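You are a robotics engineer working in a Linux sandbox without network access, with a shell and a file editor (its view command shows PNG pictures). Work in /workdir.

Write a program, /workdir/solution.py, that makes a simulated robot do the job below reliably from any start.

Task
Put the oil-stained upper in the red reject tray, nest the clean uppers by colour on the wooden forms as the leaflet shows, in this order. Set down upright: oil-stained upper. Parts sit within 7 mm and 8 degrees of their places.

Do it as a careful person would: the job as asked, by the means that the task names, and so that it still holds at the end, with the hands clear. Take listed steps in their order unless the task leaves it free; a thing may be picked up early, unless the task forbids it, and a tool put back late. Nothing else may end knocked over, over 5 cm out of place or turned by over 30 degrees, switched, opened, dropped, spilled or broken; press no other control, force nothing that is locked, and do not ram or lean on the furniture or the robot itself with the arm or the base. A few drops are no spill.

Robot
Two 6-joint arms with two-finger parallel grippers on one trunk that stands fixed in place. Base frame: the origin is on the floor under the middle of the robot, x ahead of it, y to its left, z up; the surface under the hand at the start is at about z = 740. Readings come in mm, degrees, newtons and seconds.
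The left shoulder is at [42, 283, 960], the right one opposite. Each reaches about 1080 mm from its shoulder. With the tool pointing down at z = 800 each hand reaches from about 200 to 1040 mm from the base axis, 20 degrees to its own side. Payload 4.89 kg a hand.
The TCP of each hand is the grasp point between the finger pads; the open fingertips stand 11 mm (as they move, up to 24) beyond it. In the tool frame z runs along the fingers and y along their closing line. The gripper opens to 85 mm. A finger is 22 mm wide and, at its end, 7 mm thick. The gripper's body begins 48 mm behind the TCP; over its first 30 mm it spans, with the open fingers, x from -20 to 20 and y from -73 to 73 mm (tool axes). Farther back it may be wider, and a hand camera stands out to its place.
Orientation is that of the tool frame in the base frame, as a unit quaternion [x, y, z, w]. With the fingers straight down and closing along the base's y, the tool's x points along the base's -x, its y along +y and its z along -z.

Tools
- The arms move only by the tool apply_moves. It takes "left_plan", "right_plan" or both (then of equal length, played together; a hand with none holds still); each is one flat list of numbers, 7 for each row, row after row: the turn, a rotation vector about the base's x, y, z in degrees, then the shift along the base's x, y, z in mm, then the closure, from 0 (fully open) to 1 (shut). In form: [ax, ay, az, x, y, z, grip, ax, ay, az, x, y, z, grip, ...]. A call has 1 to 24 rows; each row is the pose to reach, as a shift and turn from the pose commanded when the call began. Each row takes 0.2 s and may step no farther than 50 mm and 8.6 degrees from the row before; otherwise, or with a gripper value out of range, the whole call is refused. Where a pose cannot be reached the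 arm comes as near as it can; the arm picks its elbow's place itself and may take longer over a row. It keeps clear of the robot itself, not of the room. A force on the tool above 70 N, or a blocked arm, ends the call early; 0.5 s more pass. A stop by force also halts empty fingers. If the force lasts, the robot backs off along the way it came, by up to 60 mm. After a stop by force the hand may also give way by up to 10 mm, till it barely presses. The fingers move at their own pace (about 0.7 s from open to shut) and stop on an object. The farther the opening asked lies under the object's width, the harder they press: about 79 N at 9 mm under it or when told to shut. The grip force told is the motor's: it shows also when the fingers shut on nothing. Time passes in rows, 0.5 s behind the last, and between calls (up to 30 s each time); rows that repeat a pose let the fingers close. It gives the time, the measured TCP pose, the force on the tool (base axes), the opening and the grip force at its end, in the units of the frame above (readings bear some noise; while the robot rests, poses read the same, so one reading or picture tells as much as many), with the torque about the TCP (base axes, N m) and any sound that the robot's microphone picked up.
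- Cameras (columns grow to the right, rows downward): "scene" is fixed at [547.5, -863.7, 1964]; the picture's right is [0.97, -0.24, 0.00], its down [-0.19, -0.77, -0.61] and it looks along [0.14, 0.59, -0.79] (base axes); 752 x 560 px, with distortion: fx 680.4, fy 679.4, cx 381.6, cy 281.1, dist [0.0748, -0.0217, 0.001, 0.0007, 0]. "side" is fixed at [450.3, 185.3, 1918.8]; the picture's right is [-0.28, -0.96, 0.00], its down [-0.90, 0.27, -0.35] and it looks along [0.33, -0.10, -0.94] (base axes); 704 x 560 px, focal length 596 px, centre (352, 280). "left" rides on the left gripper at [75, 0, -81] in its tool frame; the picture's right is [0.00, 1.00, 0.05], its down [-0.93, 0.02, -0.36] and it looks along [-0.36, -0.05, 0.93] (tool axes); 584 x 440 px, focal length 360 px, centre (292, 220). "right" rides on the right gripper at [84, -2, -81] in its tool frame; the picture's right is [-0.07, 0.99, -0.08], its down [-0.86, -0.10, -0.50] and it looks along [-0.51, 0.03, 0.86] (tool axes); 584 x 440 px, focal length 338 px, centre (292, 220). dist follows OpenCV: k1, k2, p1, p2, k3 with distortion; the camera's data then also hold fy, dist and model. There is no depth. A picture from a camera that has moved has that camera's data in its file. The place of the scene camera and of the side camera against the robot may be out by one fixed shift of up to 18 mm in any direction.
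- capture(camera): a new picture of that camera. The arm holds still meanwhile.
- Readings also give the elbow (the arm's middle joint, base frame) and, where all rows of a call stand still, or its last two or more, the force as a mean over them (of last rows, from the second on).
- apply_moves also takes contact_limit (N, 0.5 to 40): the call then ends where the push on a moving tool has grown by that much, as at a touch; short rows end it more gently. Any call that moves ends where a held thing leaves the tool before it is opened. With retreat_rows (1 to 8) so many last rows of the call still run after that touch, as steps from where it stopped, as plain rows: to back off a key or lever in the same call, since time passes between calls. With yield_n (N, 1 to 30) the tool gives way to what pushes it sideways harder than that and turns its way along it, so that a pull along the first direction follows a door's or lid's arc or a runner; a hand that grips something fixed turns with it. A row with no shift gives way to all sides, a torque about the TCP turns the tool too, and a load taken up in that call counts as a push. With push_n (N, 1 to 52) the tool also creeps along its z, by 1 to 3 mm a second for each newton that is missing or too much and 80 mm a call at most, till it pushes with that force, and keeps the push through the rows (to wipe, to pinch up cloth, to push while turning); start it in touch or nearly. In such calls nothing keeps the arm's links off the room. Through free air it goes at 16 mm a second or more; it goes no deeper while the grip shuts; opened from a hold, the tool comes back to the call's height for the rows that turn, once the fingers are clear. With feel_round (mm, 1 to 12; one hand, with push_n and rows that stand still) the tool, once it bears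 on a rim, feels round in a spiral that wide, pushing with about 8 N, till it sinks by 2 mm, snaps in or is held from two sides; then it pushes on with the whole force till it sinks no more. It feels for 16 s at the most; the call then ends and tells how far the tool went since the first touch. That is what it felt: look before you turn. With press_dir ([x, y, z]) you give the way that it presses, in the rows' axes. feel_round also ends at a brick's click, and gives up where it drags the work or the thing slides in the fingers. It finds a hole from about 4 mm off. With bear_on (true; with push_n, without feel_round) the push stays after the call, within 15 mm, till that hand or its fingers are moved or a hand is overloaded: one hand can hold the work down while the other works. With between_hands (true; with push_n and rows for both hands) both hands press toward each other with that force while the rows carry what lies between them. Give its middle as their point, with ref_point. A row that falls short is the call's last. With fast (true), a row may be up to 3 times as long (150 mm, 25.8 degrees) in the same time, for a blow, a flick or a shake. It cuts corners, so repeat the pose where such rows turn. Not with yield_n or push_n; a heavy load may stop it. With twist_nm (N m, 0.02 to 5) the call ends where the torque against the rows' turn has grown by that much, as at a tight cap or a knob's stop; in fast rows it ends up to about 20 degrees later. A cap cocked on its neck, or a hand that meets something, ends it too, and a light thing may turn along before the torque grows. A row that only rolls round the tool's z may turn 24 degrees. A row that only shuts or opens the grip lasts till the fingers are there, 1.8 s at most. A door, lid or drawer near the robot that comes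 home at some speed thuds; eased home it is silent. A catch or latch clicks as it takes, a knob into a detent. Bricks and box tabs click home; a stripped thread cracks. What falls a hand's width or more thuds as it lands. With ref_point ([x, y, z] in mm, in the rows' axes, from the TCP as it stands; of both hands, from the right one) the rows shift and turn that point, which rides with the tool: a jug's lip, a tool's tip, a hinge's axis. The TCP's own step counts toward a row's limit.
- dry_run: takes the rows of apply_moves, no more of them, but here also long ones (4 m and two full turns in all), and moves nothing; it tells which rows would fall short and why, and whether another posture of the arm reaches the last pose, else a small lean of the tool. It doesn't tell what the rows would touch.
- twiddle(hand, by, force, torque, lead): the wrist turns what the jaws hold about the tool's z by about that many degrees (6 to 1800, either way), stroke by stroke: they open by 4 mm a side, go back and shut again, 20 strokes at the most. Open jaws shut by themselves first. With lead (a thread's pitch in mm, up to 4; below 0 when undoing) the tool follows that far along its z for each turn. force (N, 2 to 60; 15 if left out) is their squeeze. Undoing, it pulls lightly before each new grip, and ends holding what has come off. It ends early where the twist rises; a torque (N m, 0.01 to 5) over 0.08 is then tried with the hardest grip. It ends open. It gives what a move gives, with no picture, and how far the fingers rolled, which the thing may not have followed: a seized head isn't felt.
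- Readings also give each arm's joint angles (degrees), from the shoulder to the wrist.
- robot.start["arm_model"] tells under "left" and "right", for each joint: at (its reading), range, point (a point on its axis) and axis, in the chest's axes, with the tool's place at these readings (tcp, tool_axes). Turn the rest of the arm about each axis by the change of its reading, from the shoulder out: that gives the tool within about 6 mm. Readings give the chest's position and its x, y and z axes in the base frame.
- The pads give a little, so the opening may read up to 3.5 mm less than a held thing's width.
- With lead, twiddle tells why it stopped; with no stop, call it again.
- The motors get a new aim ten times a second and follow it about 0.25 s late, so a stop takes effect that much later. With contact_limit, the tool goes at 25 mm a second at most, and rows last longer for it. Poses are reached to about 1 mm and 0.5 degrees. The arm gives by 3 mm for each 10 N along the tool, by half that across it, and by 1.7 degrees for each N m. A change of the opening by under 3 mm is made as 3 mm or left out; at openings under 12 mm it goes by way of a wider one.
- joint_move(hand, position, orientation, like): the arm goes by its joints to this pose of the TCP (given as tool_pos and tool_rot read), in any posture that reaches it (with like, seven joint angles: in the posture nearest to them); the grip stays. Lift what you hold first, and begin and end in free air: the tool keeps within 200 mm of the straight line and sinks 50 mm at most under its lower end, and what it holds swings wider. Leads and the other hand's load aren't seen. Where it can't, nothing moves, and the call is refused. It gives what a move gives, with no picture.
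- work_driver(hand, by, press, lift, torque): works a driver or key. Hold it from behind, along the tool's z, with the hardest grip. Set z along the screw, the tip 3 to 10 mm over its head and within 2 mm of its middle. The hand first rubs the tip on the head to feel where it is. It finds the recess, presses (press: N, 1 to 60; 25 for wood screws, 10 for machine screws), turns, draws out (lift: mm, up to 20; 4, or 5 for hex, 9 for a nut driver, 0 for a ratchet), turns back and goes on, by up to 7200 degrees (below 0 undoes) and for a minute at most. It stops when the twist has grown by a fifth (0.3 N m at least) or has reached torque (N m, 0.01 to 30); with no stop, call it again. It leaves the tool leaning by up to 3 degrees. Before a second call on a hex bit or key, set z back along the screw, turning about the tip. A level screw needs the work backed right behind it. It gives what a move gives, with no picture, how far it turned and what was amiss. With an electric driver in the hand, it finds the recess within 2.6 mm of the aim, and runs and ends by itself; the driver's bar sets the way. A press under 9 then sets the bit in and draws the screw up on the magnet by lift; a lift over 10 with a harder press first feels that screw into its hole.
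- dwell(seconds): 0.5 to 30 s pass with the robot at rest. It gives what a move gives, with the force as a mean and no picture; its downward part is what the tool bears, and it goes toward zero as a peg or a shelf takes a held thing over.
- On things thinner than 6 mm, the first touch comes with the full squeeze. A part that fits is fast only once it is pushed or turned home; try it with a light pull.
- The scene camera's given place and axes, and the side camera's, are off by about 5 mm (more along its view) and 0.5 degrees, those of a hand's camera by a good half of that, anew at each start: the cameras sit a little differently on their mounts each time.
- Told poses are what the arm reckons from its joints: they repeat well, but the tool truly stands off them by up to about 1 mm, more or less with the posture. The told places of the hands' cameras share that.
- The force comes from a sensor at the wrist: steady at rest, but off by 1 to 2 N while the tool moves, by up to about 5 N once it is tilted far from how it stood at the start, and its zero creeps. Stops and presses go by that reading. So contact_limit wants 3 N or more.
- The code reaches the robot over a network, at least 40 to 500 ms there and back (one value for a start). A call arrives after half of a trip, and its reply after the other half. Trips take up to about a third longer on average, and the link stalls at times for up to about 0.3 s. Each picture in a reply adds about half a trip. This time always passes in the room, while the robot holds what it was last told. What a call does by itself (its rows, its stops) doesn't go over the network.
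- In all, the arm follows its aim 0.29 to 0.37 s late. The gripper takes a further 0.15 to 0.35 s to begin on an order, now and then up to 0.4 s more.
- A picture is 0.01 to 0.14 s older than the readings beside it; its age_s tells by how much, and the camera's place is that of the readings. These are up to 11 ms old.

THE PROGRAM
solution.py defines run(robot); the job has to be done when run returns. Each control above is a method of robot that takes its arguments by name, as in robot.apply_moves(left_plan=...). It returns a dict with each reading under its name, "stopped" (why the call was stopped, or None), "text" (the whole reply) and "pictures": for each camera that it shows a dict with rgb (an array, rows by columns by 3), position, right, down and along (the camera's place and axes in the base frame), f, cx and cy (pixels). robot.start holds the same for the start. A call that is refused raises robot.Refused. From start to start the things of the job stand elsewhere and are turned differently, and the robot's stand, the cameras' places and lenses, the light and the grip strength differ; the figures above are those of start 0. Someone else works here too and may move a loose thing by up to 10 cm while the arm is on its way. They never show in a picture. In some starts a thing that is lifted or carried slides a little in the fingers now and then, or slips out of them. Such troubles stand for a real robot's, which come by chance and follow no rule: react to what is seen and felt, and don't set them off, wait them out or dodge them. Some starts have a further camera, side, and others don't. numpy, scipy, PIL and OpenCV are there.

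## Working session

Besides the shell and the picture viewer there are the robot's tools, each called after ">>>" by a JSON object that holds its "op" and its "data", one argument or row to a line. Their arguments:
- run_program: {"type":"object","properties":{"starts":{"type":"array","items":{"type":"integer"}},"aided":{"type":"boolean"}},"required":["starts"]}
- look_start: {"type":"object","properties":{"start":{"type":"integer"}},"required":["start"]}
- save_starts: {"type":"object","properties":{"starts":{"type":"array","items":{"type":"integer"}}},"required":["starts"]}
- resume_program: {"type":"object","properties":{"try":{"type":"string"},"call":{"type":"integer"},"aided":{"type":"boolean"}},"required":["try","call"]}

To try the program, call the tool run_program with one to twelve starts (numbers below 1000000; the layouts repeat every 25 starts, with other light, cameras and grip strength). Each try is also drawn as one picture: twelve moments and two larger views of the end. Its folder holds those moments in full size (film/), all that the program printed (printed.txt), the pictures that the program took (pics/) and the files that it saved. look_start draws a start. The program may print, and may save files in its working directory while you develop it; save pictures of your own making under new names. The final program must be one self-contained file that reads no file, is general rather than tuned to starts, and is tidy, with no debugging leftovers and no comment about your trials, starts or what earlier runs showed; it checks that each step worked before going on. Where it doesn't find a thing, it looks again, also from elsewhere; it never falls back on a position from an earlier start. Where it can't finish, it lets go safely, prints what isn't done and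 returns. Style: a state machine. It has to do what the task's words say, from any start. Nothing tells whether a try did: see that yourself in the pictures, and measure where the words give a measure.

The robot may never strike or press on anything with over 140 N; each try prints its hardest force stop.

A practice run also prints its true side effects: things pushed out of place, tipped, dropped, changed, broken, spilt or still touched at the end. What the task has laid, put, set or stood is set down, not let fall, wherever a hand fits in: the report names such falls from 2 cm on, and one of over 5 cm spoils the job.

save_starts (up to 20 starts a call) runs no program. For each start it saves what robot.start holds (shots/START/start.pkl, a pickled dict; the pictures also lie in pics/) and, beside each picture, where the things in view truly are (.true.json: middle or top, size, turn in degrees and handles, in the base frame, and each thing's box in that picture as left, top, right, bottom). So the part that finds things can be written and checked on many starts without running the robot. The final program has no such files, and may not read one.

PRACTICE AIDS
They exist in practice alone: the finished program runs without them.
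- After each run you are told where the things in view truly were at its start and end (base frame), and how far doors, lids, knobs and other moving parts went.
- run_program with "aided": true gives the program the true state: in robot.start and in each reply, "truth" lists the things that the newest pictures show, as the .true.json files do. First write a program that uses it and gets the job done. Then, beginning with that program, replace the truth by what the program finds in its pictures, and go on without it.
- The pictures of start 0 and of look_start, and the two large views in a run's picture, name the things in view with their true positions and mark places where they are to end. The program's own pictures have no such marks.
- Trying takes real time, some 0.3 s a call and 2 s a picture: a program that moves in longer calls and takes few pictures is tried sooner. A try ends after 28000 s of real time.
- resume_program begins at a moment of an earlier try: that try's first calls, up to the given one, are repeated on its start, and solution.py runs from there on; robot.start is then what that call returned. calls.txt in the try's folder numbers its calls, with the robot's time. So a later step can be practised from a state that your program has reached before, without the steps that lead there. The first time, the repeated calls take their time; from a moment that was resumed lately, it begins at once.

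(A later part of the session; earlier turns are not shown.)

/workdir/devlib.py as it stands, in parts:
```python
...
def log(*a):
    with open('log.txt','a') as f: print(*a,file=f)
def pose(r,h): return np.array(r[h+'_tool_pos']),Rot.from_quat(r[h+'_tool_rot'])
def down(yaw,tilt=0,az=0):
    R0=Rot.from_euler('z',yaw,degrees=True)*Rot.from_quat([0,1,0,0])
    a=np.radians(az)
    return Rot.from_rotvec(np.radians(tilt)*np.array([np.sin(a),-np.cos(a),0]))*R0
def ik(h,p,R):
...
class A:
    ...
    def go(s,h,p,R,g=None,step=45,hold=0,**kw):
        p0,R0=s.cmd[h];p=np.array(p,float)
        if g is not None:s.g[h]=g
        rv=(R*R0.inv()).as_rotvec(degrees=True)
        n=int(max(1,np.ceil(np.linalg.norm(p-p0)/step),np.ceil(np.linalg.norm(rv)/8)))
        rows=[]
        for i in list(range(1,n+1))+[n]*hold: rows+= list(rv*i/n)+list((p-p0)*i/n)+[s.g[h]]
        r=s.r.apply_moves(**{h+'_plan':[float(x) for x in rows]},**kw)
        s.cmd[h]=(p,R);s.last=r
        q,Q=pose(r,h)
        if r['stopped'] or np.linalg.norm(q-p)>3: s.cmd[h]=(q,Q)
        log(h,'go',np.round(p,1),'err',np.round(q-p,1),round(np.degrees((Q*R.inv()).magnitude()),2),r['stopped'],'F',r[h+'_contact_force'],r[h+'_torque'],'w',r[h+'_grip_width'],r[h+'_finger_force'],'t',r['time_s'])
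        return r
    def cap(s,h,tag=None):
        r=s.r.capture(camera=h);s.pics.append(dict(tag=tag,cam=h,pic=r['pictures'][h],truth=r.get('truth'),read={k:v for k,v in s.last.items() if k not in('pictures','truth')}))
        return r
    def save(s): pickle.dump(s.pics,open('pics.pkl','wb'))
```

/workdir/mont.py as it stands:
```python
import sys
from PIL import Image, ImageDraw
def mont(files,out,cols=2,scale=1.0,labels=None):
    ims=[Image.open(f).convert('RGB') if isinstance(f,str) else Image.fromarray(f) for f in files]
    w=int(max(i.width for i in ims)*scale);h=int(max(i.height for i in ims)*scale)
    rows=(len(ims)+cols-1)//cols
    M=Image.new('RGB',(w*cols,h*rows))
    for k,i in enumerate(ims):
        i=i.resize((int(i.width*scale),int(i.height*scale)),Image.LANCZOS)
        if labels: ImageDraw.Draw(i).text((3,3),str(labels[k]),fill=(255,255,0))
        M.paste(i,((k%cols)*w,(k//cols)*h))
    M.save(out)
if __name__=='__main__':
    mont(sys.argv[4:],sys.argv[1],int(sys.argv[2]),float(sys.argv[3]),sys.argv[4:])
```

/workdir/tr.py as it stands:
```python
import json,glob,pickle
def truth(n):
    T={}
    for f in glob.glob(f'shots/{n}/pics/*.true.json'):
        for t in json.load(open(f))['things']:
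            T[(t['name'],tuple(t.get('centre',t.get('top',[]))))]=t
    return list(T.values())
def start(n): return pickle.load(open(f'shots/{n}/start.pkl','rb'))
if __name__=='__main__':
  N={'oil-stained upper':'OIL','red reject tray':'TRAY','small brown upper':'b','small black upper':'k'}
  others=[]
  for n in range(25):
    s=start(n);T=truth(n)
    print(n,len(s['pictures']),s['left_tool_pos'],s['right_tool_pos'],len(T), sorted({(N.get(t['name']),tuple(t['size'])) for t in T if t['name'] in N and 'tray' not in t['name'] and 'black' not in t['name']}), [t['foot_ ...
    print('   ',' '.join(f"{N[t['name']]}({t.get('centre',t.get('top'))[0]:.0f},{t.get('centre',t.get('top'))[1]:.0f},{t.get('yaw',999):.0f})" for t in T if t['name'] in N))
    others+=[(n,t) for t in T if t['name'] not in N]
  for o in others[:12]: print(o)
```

View /tmp/a.png

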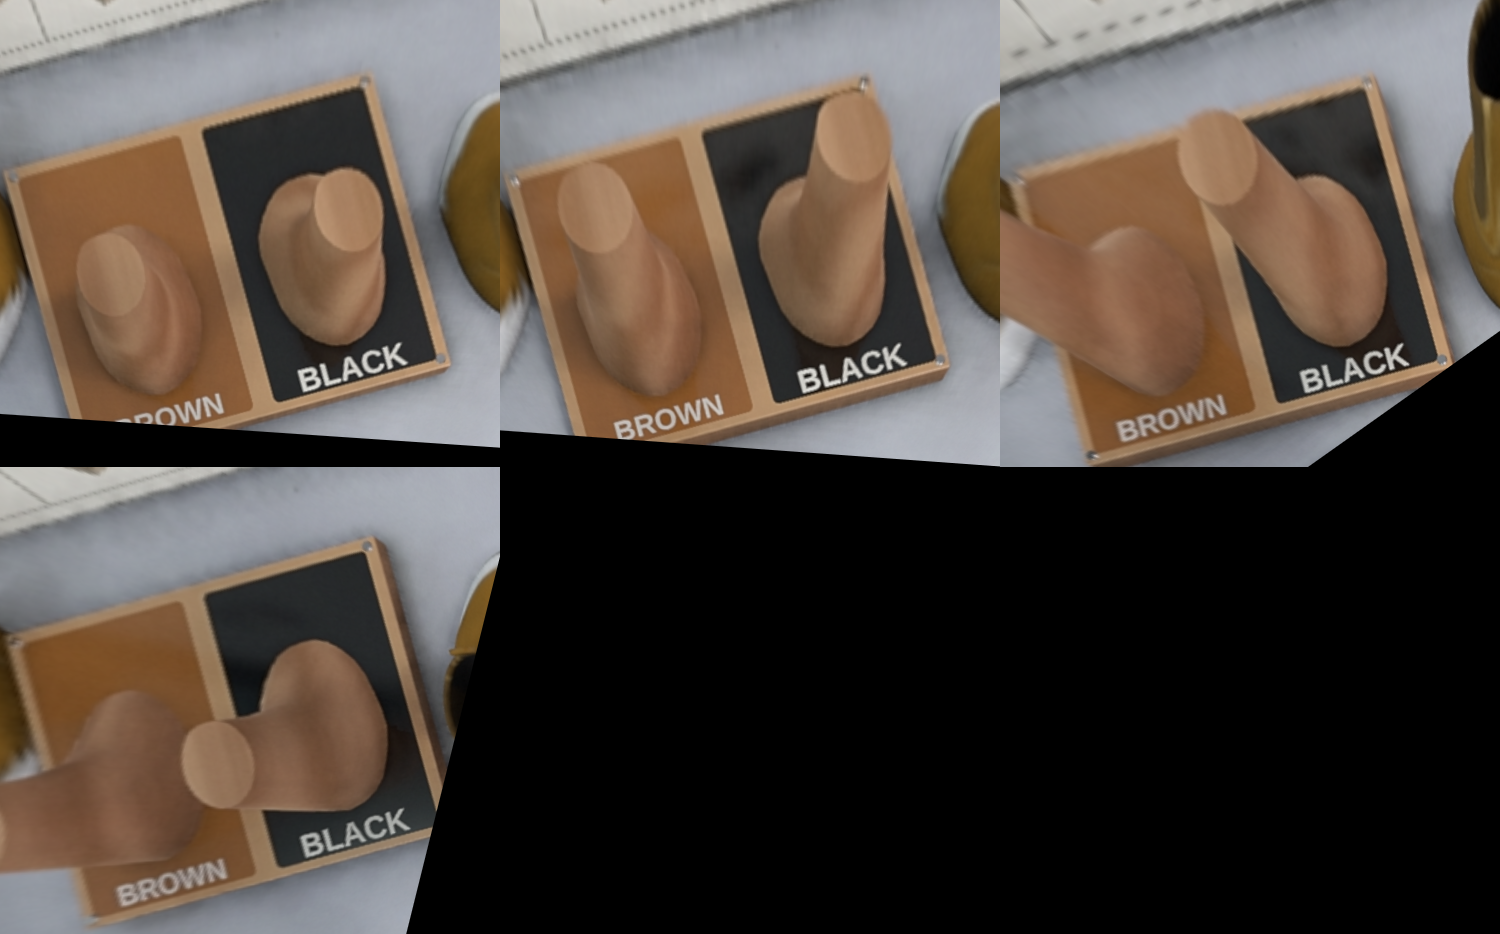

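```bash
cd /workdir; python3 - <<'E'
import pickle,numpy as np
from scipy.spatial.transform import Rotation as Rot
P=pickle.load(open('runs/005_start0/pics.pkl','rb'));e=pickle.load(open('shape.pkl','rb'))[4]
def tri(obs):
    A=np.zeros((3,3));b=np.zeros(3)
    for i,(c,r) in obs:
        v=P[i]['pic'];R=np.array([v['right'],v['down'],v['along']]).T;p=v['position']+R@e[:3]
        d=np.array([1000-.6*r,180-.6*c,752])-p;d/=np.linalg.norm(d);M=np.eye(3)-np.outer(d,d);A+=M;b+=M@p
    X=np.linalg.solve(A,b);return X.round(1),Rot.from_euler('z',-15.45,degrees=True).apply(X-[839.5,43.7,752]).round(1)
print(tri([(0,(348,210)),(1,(353,136)),(2,(217,157)),(3,(217,296))]))
print(tri([(0,(111,274)),(1,(96,207))]))
print(tri([(0,(365,80)),(1,(364,83)),(2,(368,82)),(3,(368,78))]))
E
cat > e3.py <<'E'
def tru(r,near):
    T=[t for t in r['truth'] if 'upper' in t['name']]
    t=min(T,key=lambda t:np.hypot(*(np.array(t['centre'][:2])-near[:2])));return (t['centre'],t['yaw'],t['tilt'],t['foot_top_z'])
def run(robot):
    a=A(robot)
    def look(h,tag,near):
        r=a.cap(h,tag);log('   ',tag,tru(r,np.array(near)))
    def move(h,x,y,yaw,form,k,tilt,dl=0,err=(0,0,0),other=False):
        Rz=lambda d:Rot.from_euler('z',d,degrees=True)
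        G=down(dl,tilt,dl);g=np.array([-35.7,-1,78])
        p=np.array([x,y,740])+Rz(yaw).apply(g);R=Rz(yaw)*G
        fy=15.45+err[2];fp=np.array([839.5,43.7,752])+Rz(15.45).apply([-35+err[0],56.5*form+err[1],0]);fp[2]=752+78+10*k;FR=Rz(fy)*G
        log('== move',h,x,y,yaw,'k',k,'tilt',tilt,'dl',dl,err,np.round(ik(h,p,R)),ik(h,[*fp[:2],fp[2]+100],FR) is not None)
        q0=a.last[h+'_joint angles'];p0,R0=a.cmd[h]
        a.go(h,(p0+[*p[:2],990])/2,down((ik(h,p,R)[6]*(-1 if h=='left' else 1)+q0[6]*(-1 if h=='left' else 1))/2*-1*1 if False else (Rot.as_euler(R0*Rot.from_quat([0,1,0,0]).inv(),'zyx',degrees=True)[0]+((yaw+dl+180)%360-180))/2))
        a.go(h,[*p[:2],920],R);a.go(h,p,R);a.go(h,p,R,g=.62);look(h,'grip',p)
        a.go(h,[*p[:2],960],R);look(h,'lift',p)
        a.go(h,[680,(p[1]+fp[1])/2,975],Rz((((yaw+dl+180)%360-180)-dl+fy)/2)*G)
        a.go(h,[*fp[:2],fp[2]+100],FR);look(h,'hover',fp)
        a.go(h,[*fp[:2],fp[2]+50],FR)
        a.go(h,[*fp[:2],fp[2]-25],FR,contact_limit=6);look(h,'contact',fp)
        p,R=a.cmd[h];a.go(h,p,R,g=0);look(h,'open',fp)
        a.go(h,p+[-10,0,80],R);look(h,'after',fp)
        a.go(h,[650,p[1],990],down(0))
    a.go('right',[500,-550,1050],down(0))
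    move('left',627,151,103,1,0,0)
    move('left',623,-96,-127,1,1,0,err=(3,0,0))
    move('left',616,321,-176,-1,0,20,dl=30)
    move('left',613,489,74,-1,1,30,err=(0,3,0))
    move('left',896,443,7,-1,2,45,err=(0,0,6))
    a.go('left',[500,550,1050],down(0))
    move('right',886,-136,8,1,2,20,dl=-20,err=(-3,-3,0))
    a.cap('scene');a.cap('side')
    a.save()
E
cat devlib.py e3.py > solution.py
```

```text
(array([825.4, -19.5, 812.9]), array([-30.4, -57.1,  60.9]))
(array([795.5,  90.6, 812.8]), array([-29.9,  56.9,  60.8]))
(array([954.4, -39.2, 749.7]), array([  88.6, -110.5,   -2.3]))
```

```bash
cd /workdir; sed -i 's/\[-35+err\[0\],56.5\*form/[-31+err[0],57*form/' e3.py; cat devlib.py e3.py > solution.py
```

```text
(no output)
```

>>> {"op": "run_program", "data": {
  "starts": [0],
  "aided": true
}}

```text
start 0: the program ran to its end; ended at 156 s after 112 calls; force stops 0; side effects: none; picture: runs/006_start0/film.png
truly, at the start (base frame, mm): oil-stained upper middle [1049.0, -221.0, 791.0], turned -165.0 degrees; red reject tray top [884.0, -442.0, 744.0], turned 100.0 degrees; small brown upper middle [623.0, -96.0, 789.0], turned -127.0 degrees; small brown upper middle [844.0, 218.0, 789.0], turned -178.0 degrees; small brown upper middle [886.0, -136.0, 789.0], turned 8.0 degrees; small brown upper middle [627.0, 151.0, 789.0], turned 103.0 degrees; small brown upper middle [836.0, 575.0, 789.0], turned 148.0 degrees; small black upper middle [896.0, 443.0, 789.0], turned 7.0 degrees; small black upper middle [613.0, 489.0, 789.0], turned 74.0 degrees; small black upper middle [616.0, 321.0, 789.0], turned -176.0 degrees; small black upper middle [708.0, -303.0, 789.0], turned 170.0 degrees
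truly, at the end (base frame, mm): oil-stained upper middle [1049.0, -221.0, 791.0], turned -165.0 degrees; red reject tray top [884.0, -442.0, 744.0], turned 100.0 degrees; small brown upper middle [827.0, 97.0, 812.0], turned 14.0 degrees; small brown upper middle [844.0, 218.0, 789.0], turned -178.0 degrees; small brown upper middle [826.0, 96.0, 824.0], turned 14.0 degrees; small brown upper middle [828.0, 97.0, 800.0], turned 15.0 degrees; small brown upper middle [836.0, 575.0, 789.0], turned 148.0 degrees; small black upper middle [857.0, -5.0, 824.0], turned 21.0 degrees; small black upper middle [858.0, -6.0, 812.0], turned 19.0 degrees; small black upper middle [859.0, -5.0, 800.0], turned 20.0 degrees; small black upper middle [708.0, -303.0, 789.0], turned 170.0 degrees
truly, parts that move: light switch rocker turns from -7 (shut) to 7 (open) degrees: 7 at the start, 7 to 7 on the way, 7 at the end
```

```bash
cd /workdir; grep -E "==|^   |stopped|w [3-6][0-9]" runs/006_start0/log.txt | sed -E 's/the force on the tool changed.*got//; s/ F \[.*\] w/ w/' | grep -v "None w.*" | cut -c1-170;  grep -E " w [3-6]" runs/006_start0/log.txt | awk '{print $(NF-3),$(NF-2)}' | uniq | tr '\n' ';'
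```

```text
== move left 627 151 103 k 0 tilt 0 dl 0 (0, 0, 0) [ 16.  34.   0.  96. 130.  90. 119.] True
    grip ([627.0, 151.0, 789.0], 103.0, 0, [740.0, 837.0])
    lift ([627.0, 151.0, 931.0], 103.0, 0, [882.0, 979.0])
    hover ([829.0, 101.0, 900.0], 15.0, 0, [851.0, 949.0])
left go [794.4  90.4 805. ] err [ 0.4 -0.3 24.4] 0.17 stopped in row 2 (left hand):  w 46.5 78.8 t 20.5
    contact ([829.0, 101.0, 800.0], 15.0, 0, [751.0, 848.0])
    open ([829.0, 101.0, 800.0], 15.0, 0, [751.0, 848.0])
    after ([829.0, 101.0, 800.0], 15.0, 0, [751.0, 848.0])
== move left 623 -96 -127 k 1 tilt 0 dl 0 (3, 0, 0) [ 30.  46.   0.  73. 120.  90. -97.] True
    grip ([623.0, -96.0, 789.0], -127.0, 0, [740.0, 837.0])
    lift ([623.0, -96.0, 931.0], -127.0, 0, [882.0, 979.0])
    hover ([829.0, 101.0, 800.0], 15.0, 0, [751.0, 848.0])
left go [797.3  91.2 815. ] err [ 0.1 -0.1 27.4] 0.45 stopped in row 2 (left hand):  w 46.8 78.9 t 45.8
    contact ([831.0, 102.0, 813.0], 16.0, 0, [764.0, 862.0])
    open ([831.0, 102.0, 812.0], 16.0, 1, [762.0, 863.0])
    after ([831.0, 102.0, 812.0], 16.0, 1, [762.0, 863.0])
== move left 616 321 -176 k 0 tilt 20 dl 30 (0, 0, 0) [  -7.   34.    0.   93.  109.   81. -155.] True
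    grip ([616.0, 320.0, 789.0], -176.0, 0, [740.0, 837.0])
    lift ([616.0, 320.0, 932.0], -176.0, 0, [883.0, 980.0])
    hover ([858.0, -8.0, 901.0], 16.0, 0, [852.0, 951.0])
left go [824.8 -19.5 805. ] err [ 0.2  0.5 24. ] 0.14 stopped in row 2 (left hand):  w 49.9 79.1 t 73.2
    contact ([859.0, -8.0, 800.0], 16.0, 0, [751.0, 849.0])
    open ([859.0, -8.0, 800.0], 16.0, 0, [751.0, 848.0])
    after ([859.0, -8.0, 800.0], 16.0, 0, [751.0, 848.0])
== move left 613 489 74 k 1 tilt 30 dl 0 (0, 3, 0) [ -6.  27.   0. 121. 160. 118.  65.] True
    grip ([612.0, 489.0, 789.0], 74.0, 0, [740.0, 837.0])
    lift ([612.0, 489.0, 931.0], 74.0, 0, [882.0, 979.0])
    hover ([858.0, -6.0, 910.0], 16.0, 0, [861.0, 959.0])
left go [824.  -16.6 815. ] err [-0.4 -0.4 27.4] 0.15 stopped in row 2 (left hand):  w 47.7 78.7 t 97.1
    contact ([858.0, -6.0, 813.0], 16.0, 0, [764.0, 862.0])
    open ([858.0, -6.0, 812.0], 16.0, 2, [761.0, 863.0])
    after ([858.0, -6.0, 812.0], 16.0, 2, [761.0, 863.0])
== move left 896 443 7 k 2 tilt 45 dl 0 (0, 0, 6) [-12.  49.   0.  96. 190.  86.  -4.] True
    grip ([896.0, 443.0, 789.0], 7.0, 0, [740.0, 837.0])
    lift ([896.0, 444.0, 931.0], 7.0, 0, [882.0, 979.0])
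    hover ([858.0, -6.0, 812.0], 16.0, 2, [761.0, 863.0])
left go [824.8 -19.5 825. ] err [ 0.5  0.7 32.6] 0.03 stopped in row 2 (left hand):  w 46.5 79.0 t 120.7
    contact ([858.0, -5.0, 828.0], 22.0, 1, [778.0, 877.0])
    open ([857.0, -5.0, 824.0], 21.0, 4, [770.0, 878.0])
    after ([857.0, -5.0, 824.0], 21.0, 4, [770.0, 878.0])
== move right 886 -136 8 k 2 tilt 20 dl -20 (-3, -3, 0) [ 13.  51.   0.  71. 141.  98.  23.] True
    grip ([886.0, -136.0, 789.0], 8.0, 0, [740.0, 837.0])
    lift ([886.0, -136.0, 931.0], 8.0, 0, [882.0, 979.0])
    hover ([826.0, 97.0, 920.0], 15.0, 0, [871.0, 969.0])
right go [792.3  86.7 825. ] err [-0.5  0.1 31.7] 0.25 stopped in row 2 (right hand):  w 48.0 79.1 t 149.7
    contact ([827.0, 97.0, 813.0], 15.0, 1, [763.0, 862.0])
    open ([826.0, 96.0, 824.0], 14.0, 4, [770.0, 877.0])
    after ([826.0, 96.0, 824.0], 14.0, 4, [770.0, 877.0])
46.5 78.7;46.5 78.1;46.5 78.4;46.5 78.7;46.5 78.9;46.5 78.8;46.8 78.6;46.8 78.5;46.8 79.7;46.8 78.6;46.8 78.7;46.8 78.9;49.9 78.5;49.9 78.9;49.9 78.1;49.9 79.1;49.9 78.8;49.9 79.1;47.7 79.2;47.7 79.0;47.7 78.4;47.7 78.9;47.7 79.0;47.7 78.7;46.5 78.3;46.5 78.4;46.5 78.5;46.5 79.1;46.5 79.0;48.0 78.2;48.0 78.6;48.0 78.8;48.0 78.5;48.0 78.7;48.0 79.1;
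```

```bash
cd /workdir; cat > e4.py <<'E'
def run(robot):
    a=A(robot);h='left'
    Rz=lambda d:Rot.from_euler('z',d,degrees=True)
    def stack(tag,fp):
        r=a.cap('side',tag);T=[t for t in r['truth'] if 'upper' in t['name']]
        r=a.cap(h,tag);T+=[t for t in r['truth'] if 'upper' in t['name']]
        T={tuple(t['centre']):t for t in T if np.hypot(*(np.array(t['centre'][:2])-fp[:2]))<60}
        log('   ',tag,' | '.join('%s y%d t%.1f'%(np.round(Rz(-15.45).apply(np.array(c)-[839.5,43.7,800])).astype(int),t['yaw'],np.degrees((t['foot_top_z'][1]-t['foot_top_z'][0]-97.3)/149)) for c,t in sorted(T.items(),key=lambda x:x[0][2])))
    def move(x,y,yaw,k,tilt,dl,force,err=(0,0,0),pitch=0):
        G=down(dl,tilt,dl);g=np.array([-35.7,-1,78])
        p=np.array([x,y,740])+Rz(yaw).apply(g);R=Rz(yaw)*G
        fy=15.45+err[2];fp=np.array([839.5,43.7,752])+Rz(15.45).apply([-31+err[0],57+err[1],0]);fp[2]=752+78+12*k;FR=Rz(fy)*Rot.from_euler('y',-pitch,degrees=True)*G
        p0,R0=a.cmd[h];yy=(yaw+dl+180)%360-180
        a.go(h,(p0+[*p[:2],990])/2,down(yy/2))
        a.go(h,[*p[:2],920],R);a.go(h,p,R);a.go(h,p,R,g=.62)
        a.go(h,[*p[:2],960],R)
        a.go(h,[680,(p[1]+fp[1])/2,990],Rz((yy-dl+fy)/2)*G)
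        a.go(h,[*fp[:2],fp[2]+100],FR)
        a.go(h,[*fp[:2],fp[2]+20],FR)
        r=a.go(h,[*fp[:2],fp[2]-25],FR,contact_limit=force);log('  k',k,'contact z',round(r[h+'_tool_pos'][2]-fp[2],1),r[h+'_contact_force']);stack('contact',fp)
        p,R=a.cmd[h];a.go(h,p,R,g=0)
        a.go(h,p+[-10,0,80],R)
        a.go(h,[650,p[1],990],down(0));stack('after  ',fp)
    a.go('right',[500,-550,1050],down(0))
    for k,(x,y,yaw,tilt,dl) in enumerate([(627,151,103,0,0),(623,-96,-127,0,0),(616,321,-176,0,20),(613,489,74,0,0),(896,443,7,20,0)]):
        move(x,y,yaw,k,tilt,dl,FORCE,ERR,PITCH)
    a.go(h,[800,250,930],down(-75,40,-75));a.cap(h,'view')
    a.save()
E
(cat devlib.py; echo "FORCE=4;ERR=(0,0,0);PITCH=0"; cat e4.py) > solution.py
```

```text
(no output)
```

>>> {"op": "run_program", "data": {
  "starts": [0],
  "aided": true
}}

```text
start 0: the program ran to its end; ended at 122 s after 83 calls; force stops 0; side effects: none; picture: runs/007_start0/film.png
truly, at the start (base frame, mm): oil-stained upper middle [1049.0, -221.0, 791.0], turned -165.0 degrees; red reject tray top [884.0, -442.0, 744.0], turned 100.0 degrees; small brown upper middle [623.0, -96.0, 789.0], turned -127.0 degrees; small brown upper middle [844.0, 218.0, 789.0], turned -178.0 degrees; small brown upper middle [886.0, -136.0, 789.0], turned 8.0 degrees; small brown upper middle [627.0, 151.0, 789.0], turned 103.0 degrees; small brown upper middle [836.0, 575.0, 789.0], turned 148.0 degrees; small black upper middle [896.0, 443.0, 789.0], turned 7.0 degrees; small black upper middle [613.0, 489.0, 789.0], turned 74.0 degrees; small black upper middle [616.0, 321.0, 789.0], turned -176.0 degrees; small black upper middle [708.0, -303.0, 789.0], turned 170.0 degrees
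truly, at the end (base frame, mm): oil-stained upper middle [1049.0, -221.0, 791.0], turned -165.0 degrees; red reject tray top [884.0, -442.0, 744.0], turned 100.0 degrees; small brown upper middle [829.0, 101.0, 812.0], turned 14.0 degrees; small brown upper middle [844.0, 218.0, 789.0], turned -178.0 degrees; small brown upper middle [886.0, -136.0, 789.0], turned 8.0 degrees; small brown upper middle [829.0, 102.0, 800.0], turned 15.0 degrees; small brown upper middle [836.0, 575.0, 789.0], turned 148.0 degrees; small black upper middle [827.0, 101.0, 847.0], turned 15.0 degrees; small black upper middle [828.0, 101.0, 836.0], turned 15.0 degrees; small black upper middle [828.0, 100.0, 824.0], turned 14.0 degrees; small black upper middle [708.0, -303.0, 789.0], turned 170.0 degrees; nesting leaflet middle [1088.0, 85.0, 864.0], turned -75.0 degrees
truly, parts that move: light switch rocker turns from -7 (shut) to 7 (open) degrees: 7 at the start, 7 to 7 on the way, 7 at the end
```

```bash
cd /workdir; grep -E "^  " runs/007_start0/log.txt; (cat devlib.py; echo "FORCE=25;ERR=(0,0,0);PITCH=0"; cat e4.py) > solution.py
```

```text
  k 0 contact z -0.8 [0.5, -0.5, 0.3]
    contact [ 6 58  0] y15 t0.3
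    after   [ 6 58  0] y15 t-0.1
  k 1 contact z 0.6 [0.1, -0.3, 1.3]
    contact [ 4 58  0] y15 t0.3 | [ 3 59 13] y16 t0.3
    after   [ 4 58  0] y15 t-0.1 | [ 3 59 12] y15 t1.4
  k 2 contact z 1.6 [0.5, -0.3, -0.5]
    contact [ 5 58  0] y15 t0.3 | [ 4 58 13] y15 t0.3 | [ 4 58 27] y15 t0.3
    after   [ 5 58  0] y15 t-0.1 | [ 4 58 12] y15 t1.0 | [ 3 58 24] y15 t3.3
  k 3 contact z 5.1 [-0.4, -0.3, -0.5]
    contact [ 6 58  0] y15 t-0.1 | [ 6 58 12] y14 t0.7 | [ 5 57 25] y14 t1.4 | [ 5 58 41] y16 t0.7
    after   [ 6 58  0] y15 t-0.1 | [ 6 58 12] y14 t1.0 | [ 5 57 24] y14 t3.3 | [ 4 58 36] y16 t5.7
  k 4 contact z 6.3 [0.9, 0.5, -2.0]
    contact [ 5 59  0] y15 t-0.1 | [ 5 58 12] y14 t0.7 | [ 5 58 25] y14 t1.4 | [ 4 58 37] y15 t2.6 | [ 4 58 53] y16 t2.2
    after   [ 5 59  0] y15 t-0.1 | [ 5 58 12] y14 t1.0 | [ 4 57 24] y14 t2.6 | [ 4 58 36] y15 t4.1 | [ 3 59 47] y15 t6.8
```

>>> {"op": "run_program", "data": {
  "starts": [0],
  "aided": true
}}

```text
start 0: the program ran to its end; ended at 123 s after 83 calls; force stops 1, the hardest at 83 N; side effects: none; picture: runs/008_start0/film.png
truly, at the start (base frame, mm): oil-stained upper middle [1049.0, -221.0, 791.0], turned -165.0 degrees; red reject tray top [884.0, -442.0, 744.0], turned 100.0 degrees; small brown upper middle [623.0, -96.0, 789.0], turned -127.0 degrees; small brown upper middle [844.0, 218.0, 789.0], turned -178.0 degrees; small brown upper middle [886.0, -136.0, 789.0], turned 8.0 degrees; small brown upper middle [627.0, 151.0, 789.0], turned 103.0 degrees; small brown upper middle [836.0, 575.0, 789.0], turned 148.0 degrees; small black upper middle [896.0, 443.0, 789.0], turned 7.0 degrees; small black upper middle [613.0, 489.0, 789.0], turned 74.0 degrees; small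 black upper middle [616.0, 321.0, 789.0], turned -176.0 degrees; small black upper middle [708.0, -303.0, 789.0], turned 170.0 degrees
truly, at the end (base frame, mm): oil-stained upper middle [1049.0, -221.0, 791.0], turned -165.0 degrees; red reject tray top [884.0, -442.0, 744.0], turned 100.0 degrees; small brown upper middle [830.0, 101.0, 811.0], turned 16.0 degrees; small brown upper middle [844.0, 218.0, 789.0], turned -178.0 degrees; small brown upper middle [886.0, -136.0, 789.0], turned 8.0 degrees; small brown upper middle [831.0, 102.0, 800.0], turned 16.0 degrees; small brown upper middle [836.0, 575.0, 789.0], turned 148.0 degrees; small black upper middle [828.0, 100.0, 834.0], turned 16.0 degrees; small black upper middle [695.0, -49.0, 769.0], turned -39.0 degrees; small black upper middle [829.0, 100.0, 823.0], turned 16.0 degrees; small black upper middle [708.0, -303.0, 789.0], turned 170.0 degrees; nesting leaflet middle [1088.0, 85.0, 864.0], turned -75.0 degrees
truly, parts that move: light switch rocker turns from -7 (shut) to 7 (open) degrees: 7 at the start, 7 to 7 on the way, 7 at the end
```

```bash
cd /workdir; grep -E "^  " runs/008_start0/log.txt; python3 mont.py /tmp/a.png 2 1.2 $(ls runs/007_start0/pics/*left.png | tail -1) $(ls runs/008_start0/pics/*left.png | tail -1)
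```

```text
  k 0 contact z -0.7 [0.2, -0.3, 0.5]
    contact [ 6 58  0] y16 t0.3
    after   [ 5 58  0] y16 t-0.1
  k 1 contact z -0.2 [0.6, 0.5, 1.6]
    contact [ 3 60  0] y16 t0.3 | [ 3 60 13] y16 t0.3
    after   [ 3 60  0] y16 t-0.1 | [ 3 59 12] y16 t0.7
  k 2 contact z 0.7 [-0.7, 0.0, 2.5]
    contact [ 4 58  0] y16 t0.3 | [ 4 58 13] y16 t0.3 | [ 3 59 26] y15 t1.0
    after   [ 4 58  0] y16 t-0.1 | [ 3 59 12] y15 t1.0 | [ 3 59 25] y15 t1.8
  k 3 contact z 84.1 [0.8, -0.2, 2.9]
    contact [ 4 58  0] y16 t-0.1 | [ 4 58 12] y15 t0.7 | [ 3 58 23] y15 t1.4 | [ -9  62 129] y52 t14.9 | [ -9  63 129] y52 t14.5
    after   [ 4 58  0] y16 t-0.1 | [ 3 59 12] y15 t2.2 | [ 2 58 23] y15 t4.5 | [-29  12  66] y-14 t23.7
  k 4 contact z -9.6 [1.5, 0.7, 0.2]
    contact [ 7 58  0] y16 t-0.1 | [ 6 58 11] y15 t2.2 | [ 5 58 22] y16 t4.5 | [ 4 58 34] y17 t7.2
    after   [ 7 58  0] y16 t-0.1 | [ 6 58 11] y16 t2.2 | [ 5 57 23] y16 t4.5 | [ 4 57 34] y16 t6.8
```

View /tmp/a.png

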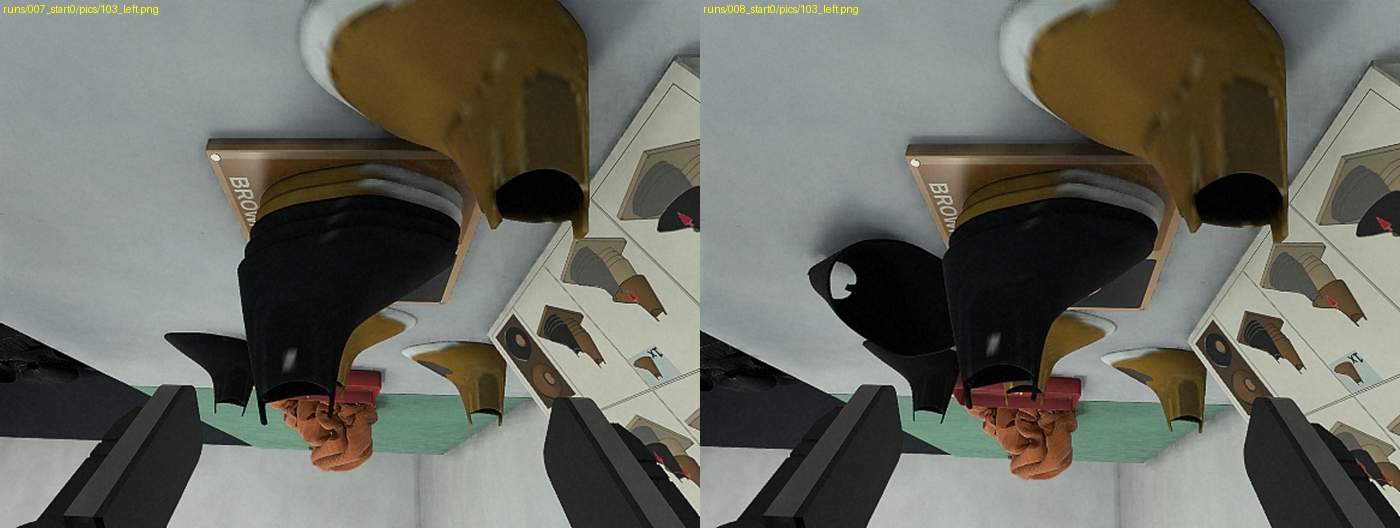

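```bash
cd /workdir; grep -B9 -A3 "k 3 contact" runs/008_start0/log.txt | cut -c1-260 | grep -v "^   "; ls runs/008_start0/film; echo;  grep -B8 "k 3 contact" runs/007_start0/log.txt | cut -c1-160 | grep -v "^   "
```

```text
left go [627.1 272.3 990. ] err [-0.2  0.5 -0.4] 0.75 None F [0.7, -0.7, 0.5] [0.09, 0.09, 0.0] w 85.2 0.1 t 75.8
left go [604.1 454.4 920. ] err [-0.   0.5 -0.3] 0.65 None F [0.4, -0.6, 0.2] [0.09, 0.05, 0.0] w 85.2 0.0 t 77.7
left go [604.1 454.4 818. ] err [ 5.4 -1.  11.6] 2.84 None F [7.2, -5.9, 25.9] [-0.27, -0.97, -0.09] w 86.5 8.5 t 79.1
left go [604.1 454.4 818. ] err [-6.8  1.1 -8.4] 3.43 None F [-5.1, 1.1, 15.2] [0.21, 0.92, 0.01] w 52.1 37.5 t 80.8
left go [604.1 454.4 960. ] err [ 0.9 -0.2 -3.6] 1.0 None F [0.1, -0.3, -0.9] [0.02, 0.03, 0.01] w 42.8 50.6 t 82.4
left go [680.  272.4 990. ] err [ 0.7 -0.3 -0.2] 0.33 None F [-0.1, -0.2, -0.9] [0.0, -0.01, -0.01] w 42.8 50.4 t 84.2
left go [794.4  90.4 966. ] err [0.7 1.  0.4] 0.38 None F [-0.4, -0.5, -0.9] [0.07, -0.06, 0.01] w 42.8 50.2 t 86.9
left go [794.4  90.4 886. ] err [ 5.5  2.1 63.6] 0.82 stopped in row 2 (left hand): the force on the tool passed its limit at 83 N (the readings are from after the stop); the commanded pose is now the measured one F [2.0, 0.4, 4.2] [0.11, 0.06, 0.01] w 42.8 52
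left go [794.4  90.4 841. ] err [  5.4   2.5 109.1] 0.68 stopped in row 1 (left hand): the force on the tool changed by as much as was asked; the commanded pose now lies on the row's line, as far along as the tool got F [0.8, -0.2, 2.9] [0.03, 0.14, 0.0] w 42.
  k 3 contact z 84.1 [0.8, -0.2, 2.9]
left go [799.8  92.9 950.1] err [-0.6 -1.7 -1. ] 0.0 None F [0.7, -0.3, 0.2] [0.03, 0.11, 0.01] w 84.9 0.1 t 92.8
left go [ 789.8   92.9 1030.1] err [-0.8 -1.4 -1.4] 0.0 None F [0.1, -0.6, -0.5] [0.09, 0.02, 0.01] w 84.9 0.0 t 94.0
00_0s.png
01_13s.png
02_24s.png
03_36s.png
04_48s.png
05_62s.png
06_68s.png
07_79s.png
08_90s.png
09_101s.png
10_113s.png
11_123s.png

left go [604.1 454.4 920. ] err [0.6 0.4 0.7] 0.26 None F [0.5, -0.1, -0.3] [0.02, 0.08, 0.0] w 84.9 0.0 t 77.0
left go [604.1 454.4 818. ] err [ 0.2 -0.   0.7] 0.19 None F [0.4, 0.3, 0.2] [-0.06, 0.05, 0.02] w 84.9 0.1 t 78.5
left go [604.1 454.4 818. ] err [-0.  -0.2  0.8] 0.25 None F [-0.2, 0.2, 0.6] [-0.05, 0.01, 0.02] w 46.5 79.0 t 80.3
left go [604.1 454.4 960. ] err [ 0.7 -0.3  1.3] 0.19 None F [0.1, -0.5, -0.9] [0.05, 0.01, 0.01] w 46.5 78.7 t 81.9
left go [680.  272.4 990. ] err [ 0.6 -0.2  0.7] 0.31 None F [0.1, 0.0, -0.4] [-0.03, 0.02, 0.0] w 46.5 78.5 t 83.7
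left go [794.4  90.4 966. ] err [1.1 1.6 1.6] 0.2 None F [0.5, -0.6, -1.0] [0.08, 0.08, 0.02] w 46.5 78.8 t 86.4
left go [794.4  90.4 886. ] err [0.6 0.1 1. ] 0.28 None F [0.3, -0.4, -0.6] [0.04, 0.05, 0.02] w 46.5 78.9 t 88.5
left go [794.4  90.4 841. ] err [ 0.2 -0.3 30.1] 0.2 stopped in row 1 (left hand): the force on the tool changed by as much as was asked; the commanded pose now
  k 3 contact z 5.1 [-0.4, -0.3, -0.5]
```

```bash
cd /workdir; python3 - <<'E'
import pickle
P=pickle.load(open('runs/008_start0/pics.pkl','rb'))
for p in P:
    if p['cam']=='side': print(p['read']['time_s'],[(t['centre'],t['yaw']) for t in p['truth'] if 'black' in t['name'] and t['centre'][1]>250])
E
python3 mont.py /tmp/a.png 3 0.65 runs/008_start0/film/0[567]*.png
```

```text
18.9 [([896.0, 443.0, 789.0], 7.0), ([613.0, 489.0, 789.0], 74.0), ([616.0, 321.0, 789.0], -176.0)]
23.8 [([896.0, 443.0, 789.0], 7.0), ([613.0, 489.0, 789.0], 74.0), ([616.0, 321.0, 789.0], -176.0)]
42.7 [([896.0, 443.0, 789.0], 7.0), ([613.0, 489.0, 789.0], 74.0), ([616.0, 321.0, 789.0], -176.0)]
47.4 [([896.0, 443.0, 789.0], 7.0), ([613.0, 489.0, 789.0], 74.0), ([616.0, 321.0, 789.0], -176.0)]
68.3 [([896.0, 443.0, 789.0], 7.0), ([613.0, 489.0, 789.0], 74.0)]
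73.5 [([896.0, 443.0, 789.0], 7.0), ([613.0, 489.0, 789.0], 74.0)]
89.8 [([896.0, 443.0, 789.0], 7.0)]
95.6 [([896.0, 443.0, 789.0], 7.0)]
113.4 []
119.5 []
```

View /tmp/a.png

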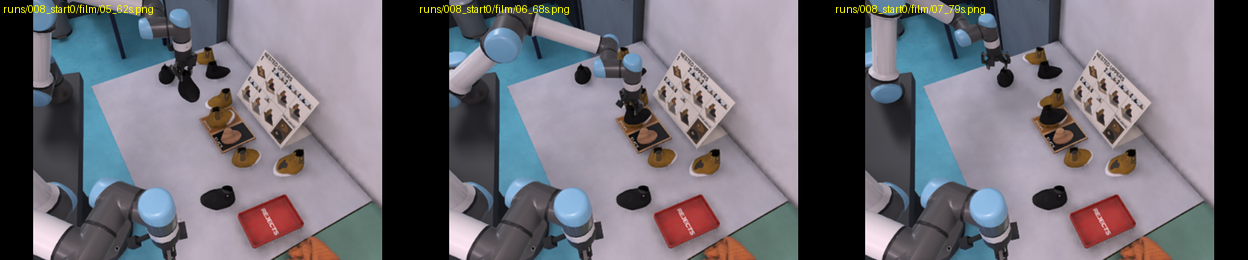

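```bash
cd /workdir; python3 - <<'E'
from PIL import Image
import numpy as np
from mont import mont
fs=['runs/008_start0/film/06_68s.png','runs/008_start0/film/07_79s.png']
ims=[]
for f in fs:
    im=Image.open(f).convert('RGB');w,h=im.size;print(w,h)
    ims.append(np.array(im.crop((int(w*.28),int(h*.1),int(w*.58),int(h*.45))).resize((576,420),Image.LANCZOS)))
mont(ims,'/tmp/a.png',2,1)
E
```

```text
640 400
640 400
```

View /tmp/a.png

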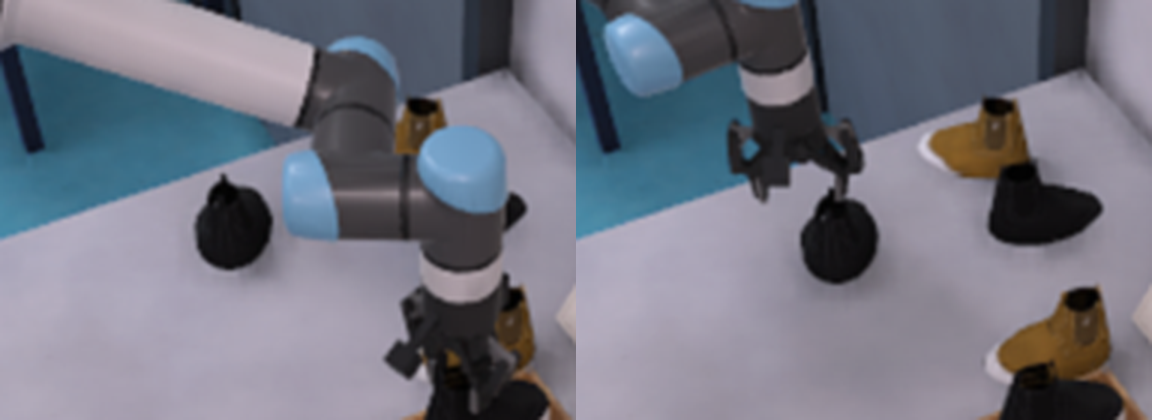

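>>> {"op": "save_starts", "data": {
  "starts": [25,50,46,71,96,32,57]
}}

```text
shots/25: start.pkl, pics/000_scene.true.json, pics/000_right.true.json, pics/000_left.true.json, pics/000_side.true.json
shots/50: start.pkl, pics/000_scene.true.json, pics/000_right.true.json, pics/000_left.true.json, pics/000_side.true.json
shots/46: start.pkl, pics/000_scene.true.json, pics/000_right.true.json, pics/000_left.true.json, pics/000_side.true.json
shots/71: start.pkl, pics/000_scene.true.json, pics/000_right.true.json, pics/000_left.true.json, pics/000_side.true.json
shots/96: start.pkl, pics/000_scene.true.json, pics/000_right.true.json, pics/000_left.true.json, pics/000_side.true.json
shots/32: start.pkl, pics/000_scene.true.json, pics/000_right.true.json, pics/000_left.true.json, pics/000_side.true.json
shots/57: start.pkl, pics/000_scene.true.json, pics/000_right.true.json, pics/000_left.true.json, pics/000_side.true.json
```

```bash
cd /workdir; python3 - <<'E'
from tr import *
N={'oil-stained upper':'OIL','red reject tray':'TRAY','small brown upper':'b','small black upper':'k'}
for n in (0,25,50,21,46,71,96,7,32,57):
    s=start(n);T=truth(n)
    print(n,len(s['pictures']),s['left_tool_pos'],[(t['size'],t['foot_top_z'][0]) for t in T if 'black' in t['name']][0],' '.join(f"{N[t['name']]}({t.get('centre',t.get('top'))[0]:.0f},{t.get('centre',t.get('top'))[1]:.0f},{t.get('yaw',999):.0f})" for t in T if t['name'] in N))
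E
python3 mont.py /tmp/a.png 3 0.75 shots/{25,50,21,46,71,57}/pics/000_side.png
```

```text
0 4 [513.2, 225.1, 1084.5] ([149.0, 94.0, 97.0], 740.0) OIL(1049,-221,-165) TRAY(884,-442,100) b(623,-96,-127) b(844,218,-178) b(886,-136,8) b(627,151,103) b(836,575,148) k(896,443,7) k(613,489,74) k(616,321,-176) k(708,-303,170)
25 4 [533.6, 170.4, 1069.5] ([149.0, 94.0, 97.0], 740.0) OIL(1049,-221,-165) TRAY(884,-442,100) b(623,-96,-127) b(844,218,-178) b(886,-136,8) b(627,151,103) b(836,575,148) k(896,442,7) k(613,489,74) k(616,321,-176) k(707,-303,170)
50 4 [498.5, 255.3, 1104.9] ([149.0, 94.0, 97.0], 740.0) OIL(1049,-221,-165) TRAY(884,-442,100) b(623,-96,-127) b(844,218,-178) b(886,-136,8) b(627,151,103) b(836,575,148) k(896,443,7) k(613,489,74) k(616,321,-176) k(708,-303,170)
21 4 [644.2, 296.9, 1026.9] ([155.0, 98.0, 101.0], 749.0) OIL(571,-55,-18) TRAY(572,-456,70) b(664,99,34) b(956,194,-17) b(810,-198,-2) b(1101,296,169) b(1093,439,-98) k(833,-383,-26) k(849,469,-92) k(716,233,-9) k(635,-289,-6) TRAY(572,-456,-110)
46 4 [384.1, 617.1, 1125.6] ([155.0, 98.0, 101.0], 749.0) OIL(571,-55,-18) TRAY(572,-456,70) b(664,99,34) b(956,194,-17) b(810,-198,-2) b(1101,296,169) b(1093,439,-98) k(833,-383,-26) k(849,469,-92) k(716,233,-9) k(635,-289,-6) TRAY(572,-456,-110)
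71 4 [511.7, 229.6, 1083.6] ([155.0, 98.0, 101.0], 749.0) OIL(571,-55,-18) TRAY(572,-456,70) b(664,99,34) b(956,194,-17) b(810,-198,-2) b(1101,296,169) b(1093,439,-98) k(833,-383,-26) k(849,469,-92) k(716,233,-9) k(635,-289,-6) TRAY(572,-456,-110)
96 4 [614.6, 212.1, 1118.2] ([155.0, 98.0, 101.0], 749.0) OIL(571,-55,-18) TRAY(572,-456,70) b(664,99,34) b(956,194,-17) b(810,-198,-2) b(1101,296,169) b(1093,439,-98) k(833,-383,-26) k(849,469,-92) k(716,233,-9) k(635,-289,-6) TRAY(572,-456,-110)
7 4 [541.7, 145.1, 1018.0] ([155.0, 98.0, 101.0], 746.0) OIL(648,227,92) TRAY(830,-675,71) b(712,36,-77) b(808,152,-12) b(887,-424,-4) b(1001,147,-5) b(1115,263,-24) k(702,-512,176) k(636,-224,116) k(901,18,7) k(885,-550,-23)
32 4 [558.5, 44.8, 1049.6] ([155.0, 98.0, 101.0], 746.0) OIL(648,227,92) TRAY(830,-675,71) b(712,36,-77) b(808,152,-12) b(887,-424,-4) b(1001,146,-5) b(1115,262,-24) k(702,-512,176) k(636,-224,115) k(901,17,7) k(885,-550,-23)
57 4 [434.4, 530.8, 1035.8] ([155.0, 98.0, 101.0], 746.0) OIL(648,227,92) TRAY(830,-675,71) b(712,36,-77) b(808,152,-12) b(887,-424,-4) b(1001,146,-5) b(1115,262,-24) k(702,-512,176) k(636,-224,115) k(901,17,7) k(885,-550,-23) TRAY(830,-675,-109)
```

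View /tmp/a.png

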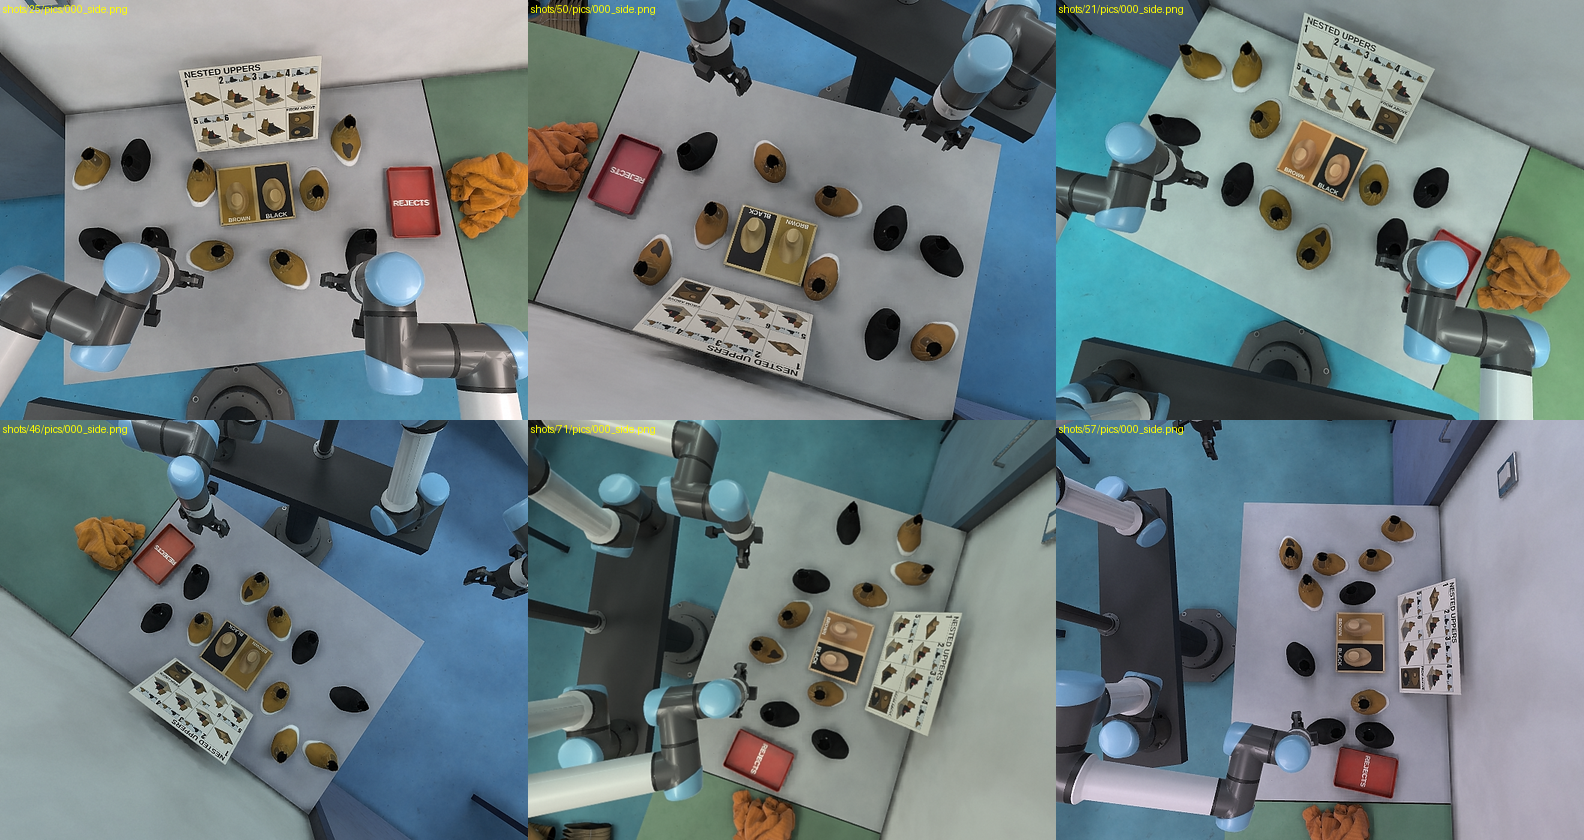

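```bash
cd /workdir; python3 - <<'E'
s=open('devlib.py').read()
s=s.replace("s.cmd[h]=(p,R);s.last=r","s.cmd[h]=(p,R);s.last=r").replace("if r['stopped'] or np.linalg.norm(q-p)>3: s.cmd[h]=(q,Q)","s.cmd[h]=(q,Q) if (r['stopped'] or np.linalg.norm(q-p)>3) else ((p+q)/2,R)")
open('devlib.py','w').write(s)
s=open('e4.py').read()
s=s.replace("a.go(h,[*p[:2],920],R);a.go(h,p,R)","""a.go(h,[*p[:2],880],R)
        t=min([t for t in a.cap(h,'pre')['truth'] if 'upper' in t['name']],key=lambda t:np.hypot(t['centre'][0]-x,t['centre'][1]-y))
        if np.hypot(t['centre'][0]-x,t['centre'][1]-y)>3:
            log('  moved',x,y,yaw,t['centre'],t['yaw']);x,y=t['centre'][:2];yaw=t['yaw'];p=np.array([x,y,740])+Rz(yaw).apply(g);R=Rz(yaw)*G;a.go(h,[*p[:2],880],R)
        a.go(h,p,R)""")
s=s.replace("stack('contact',fp)\n","\n        if PUSH:\n            p,R=a.cmd[h];r=a.go(h,p,R,hold=12,push_n=PUSH,press_dir=[0,0,-1]);a.cmd[h]=pose(r,h);log('  push',round(r[h+'_tool_pos'][2]-fp[2],1),r[h+'_contact_force'])\n")
s=s.replace("a.go(h,[800,250,930],down(-75,40,-75));a.cap(h,'view')","robot.dwell(seconds=30);stack('later  ',np.array([800,90]))")
open('e4.py','w').write(s)
E
(cat devlib.py; echo "FORCE=30;ERR=(0,0,0);PITCH=0;PUSH=0"; cat e4.py) > solution.py
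```

```text
(no output)
```

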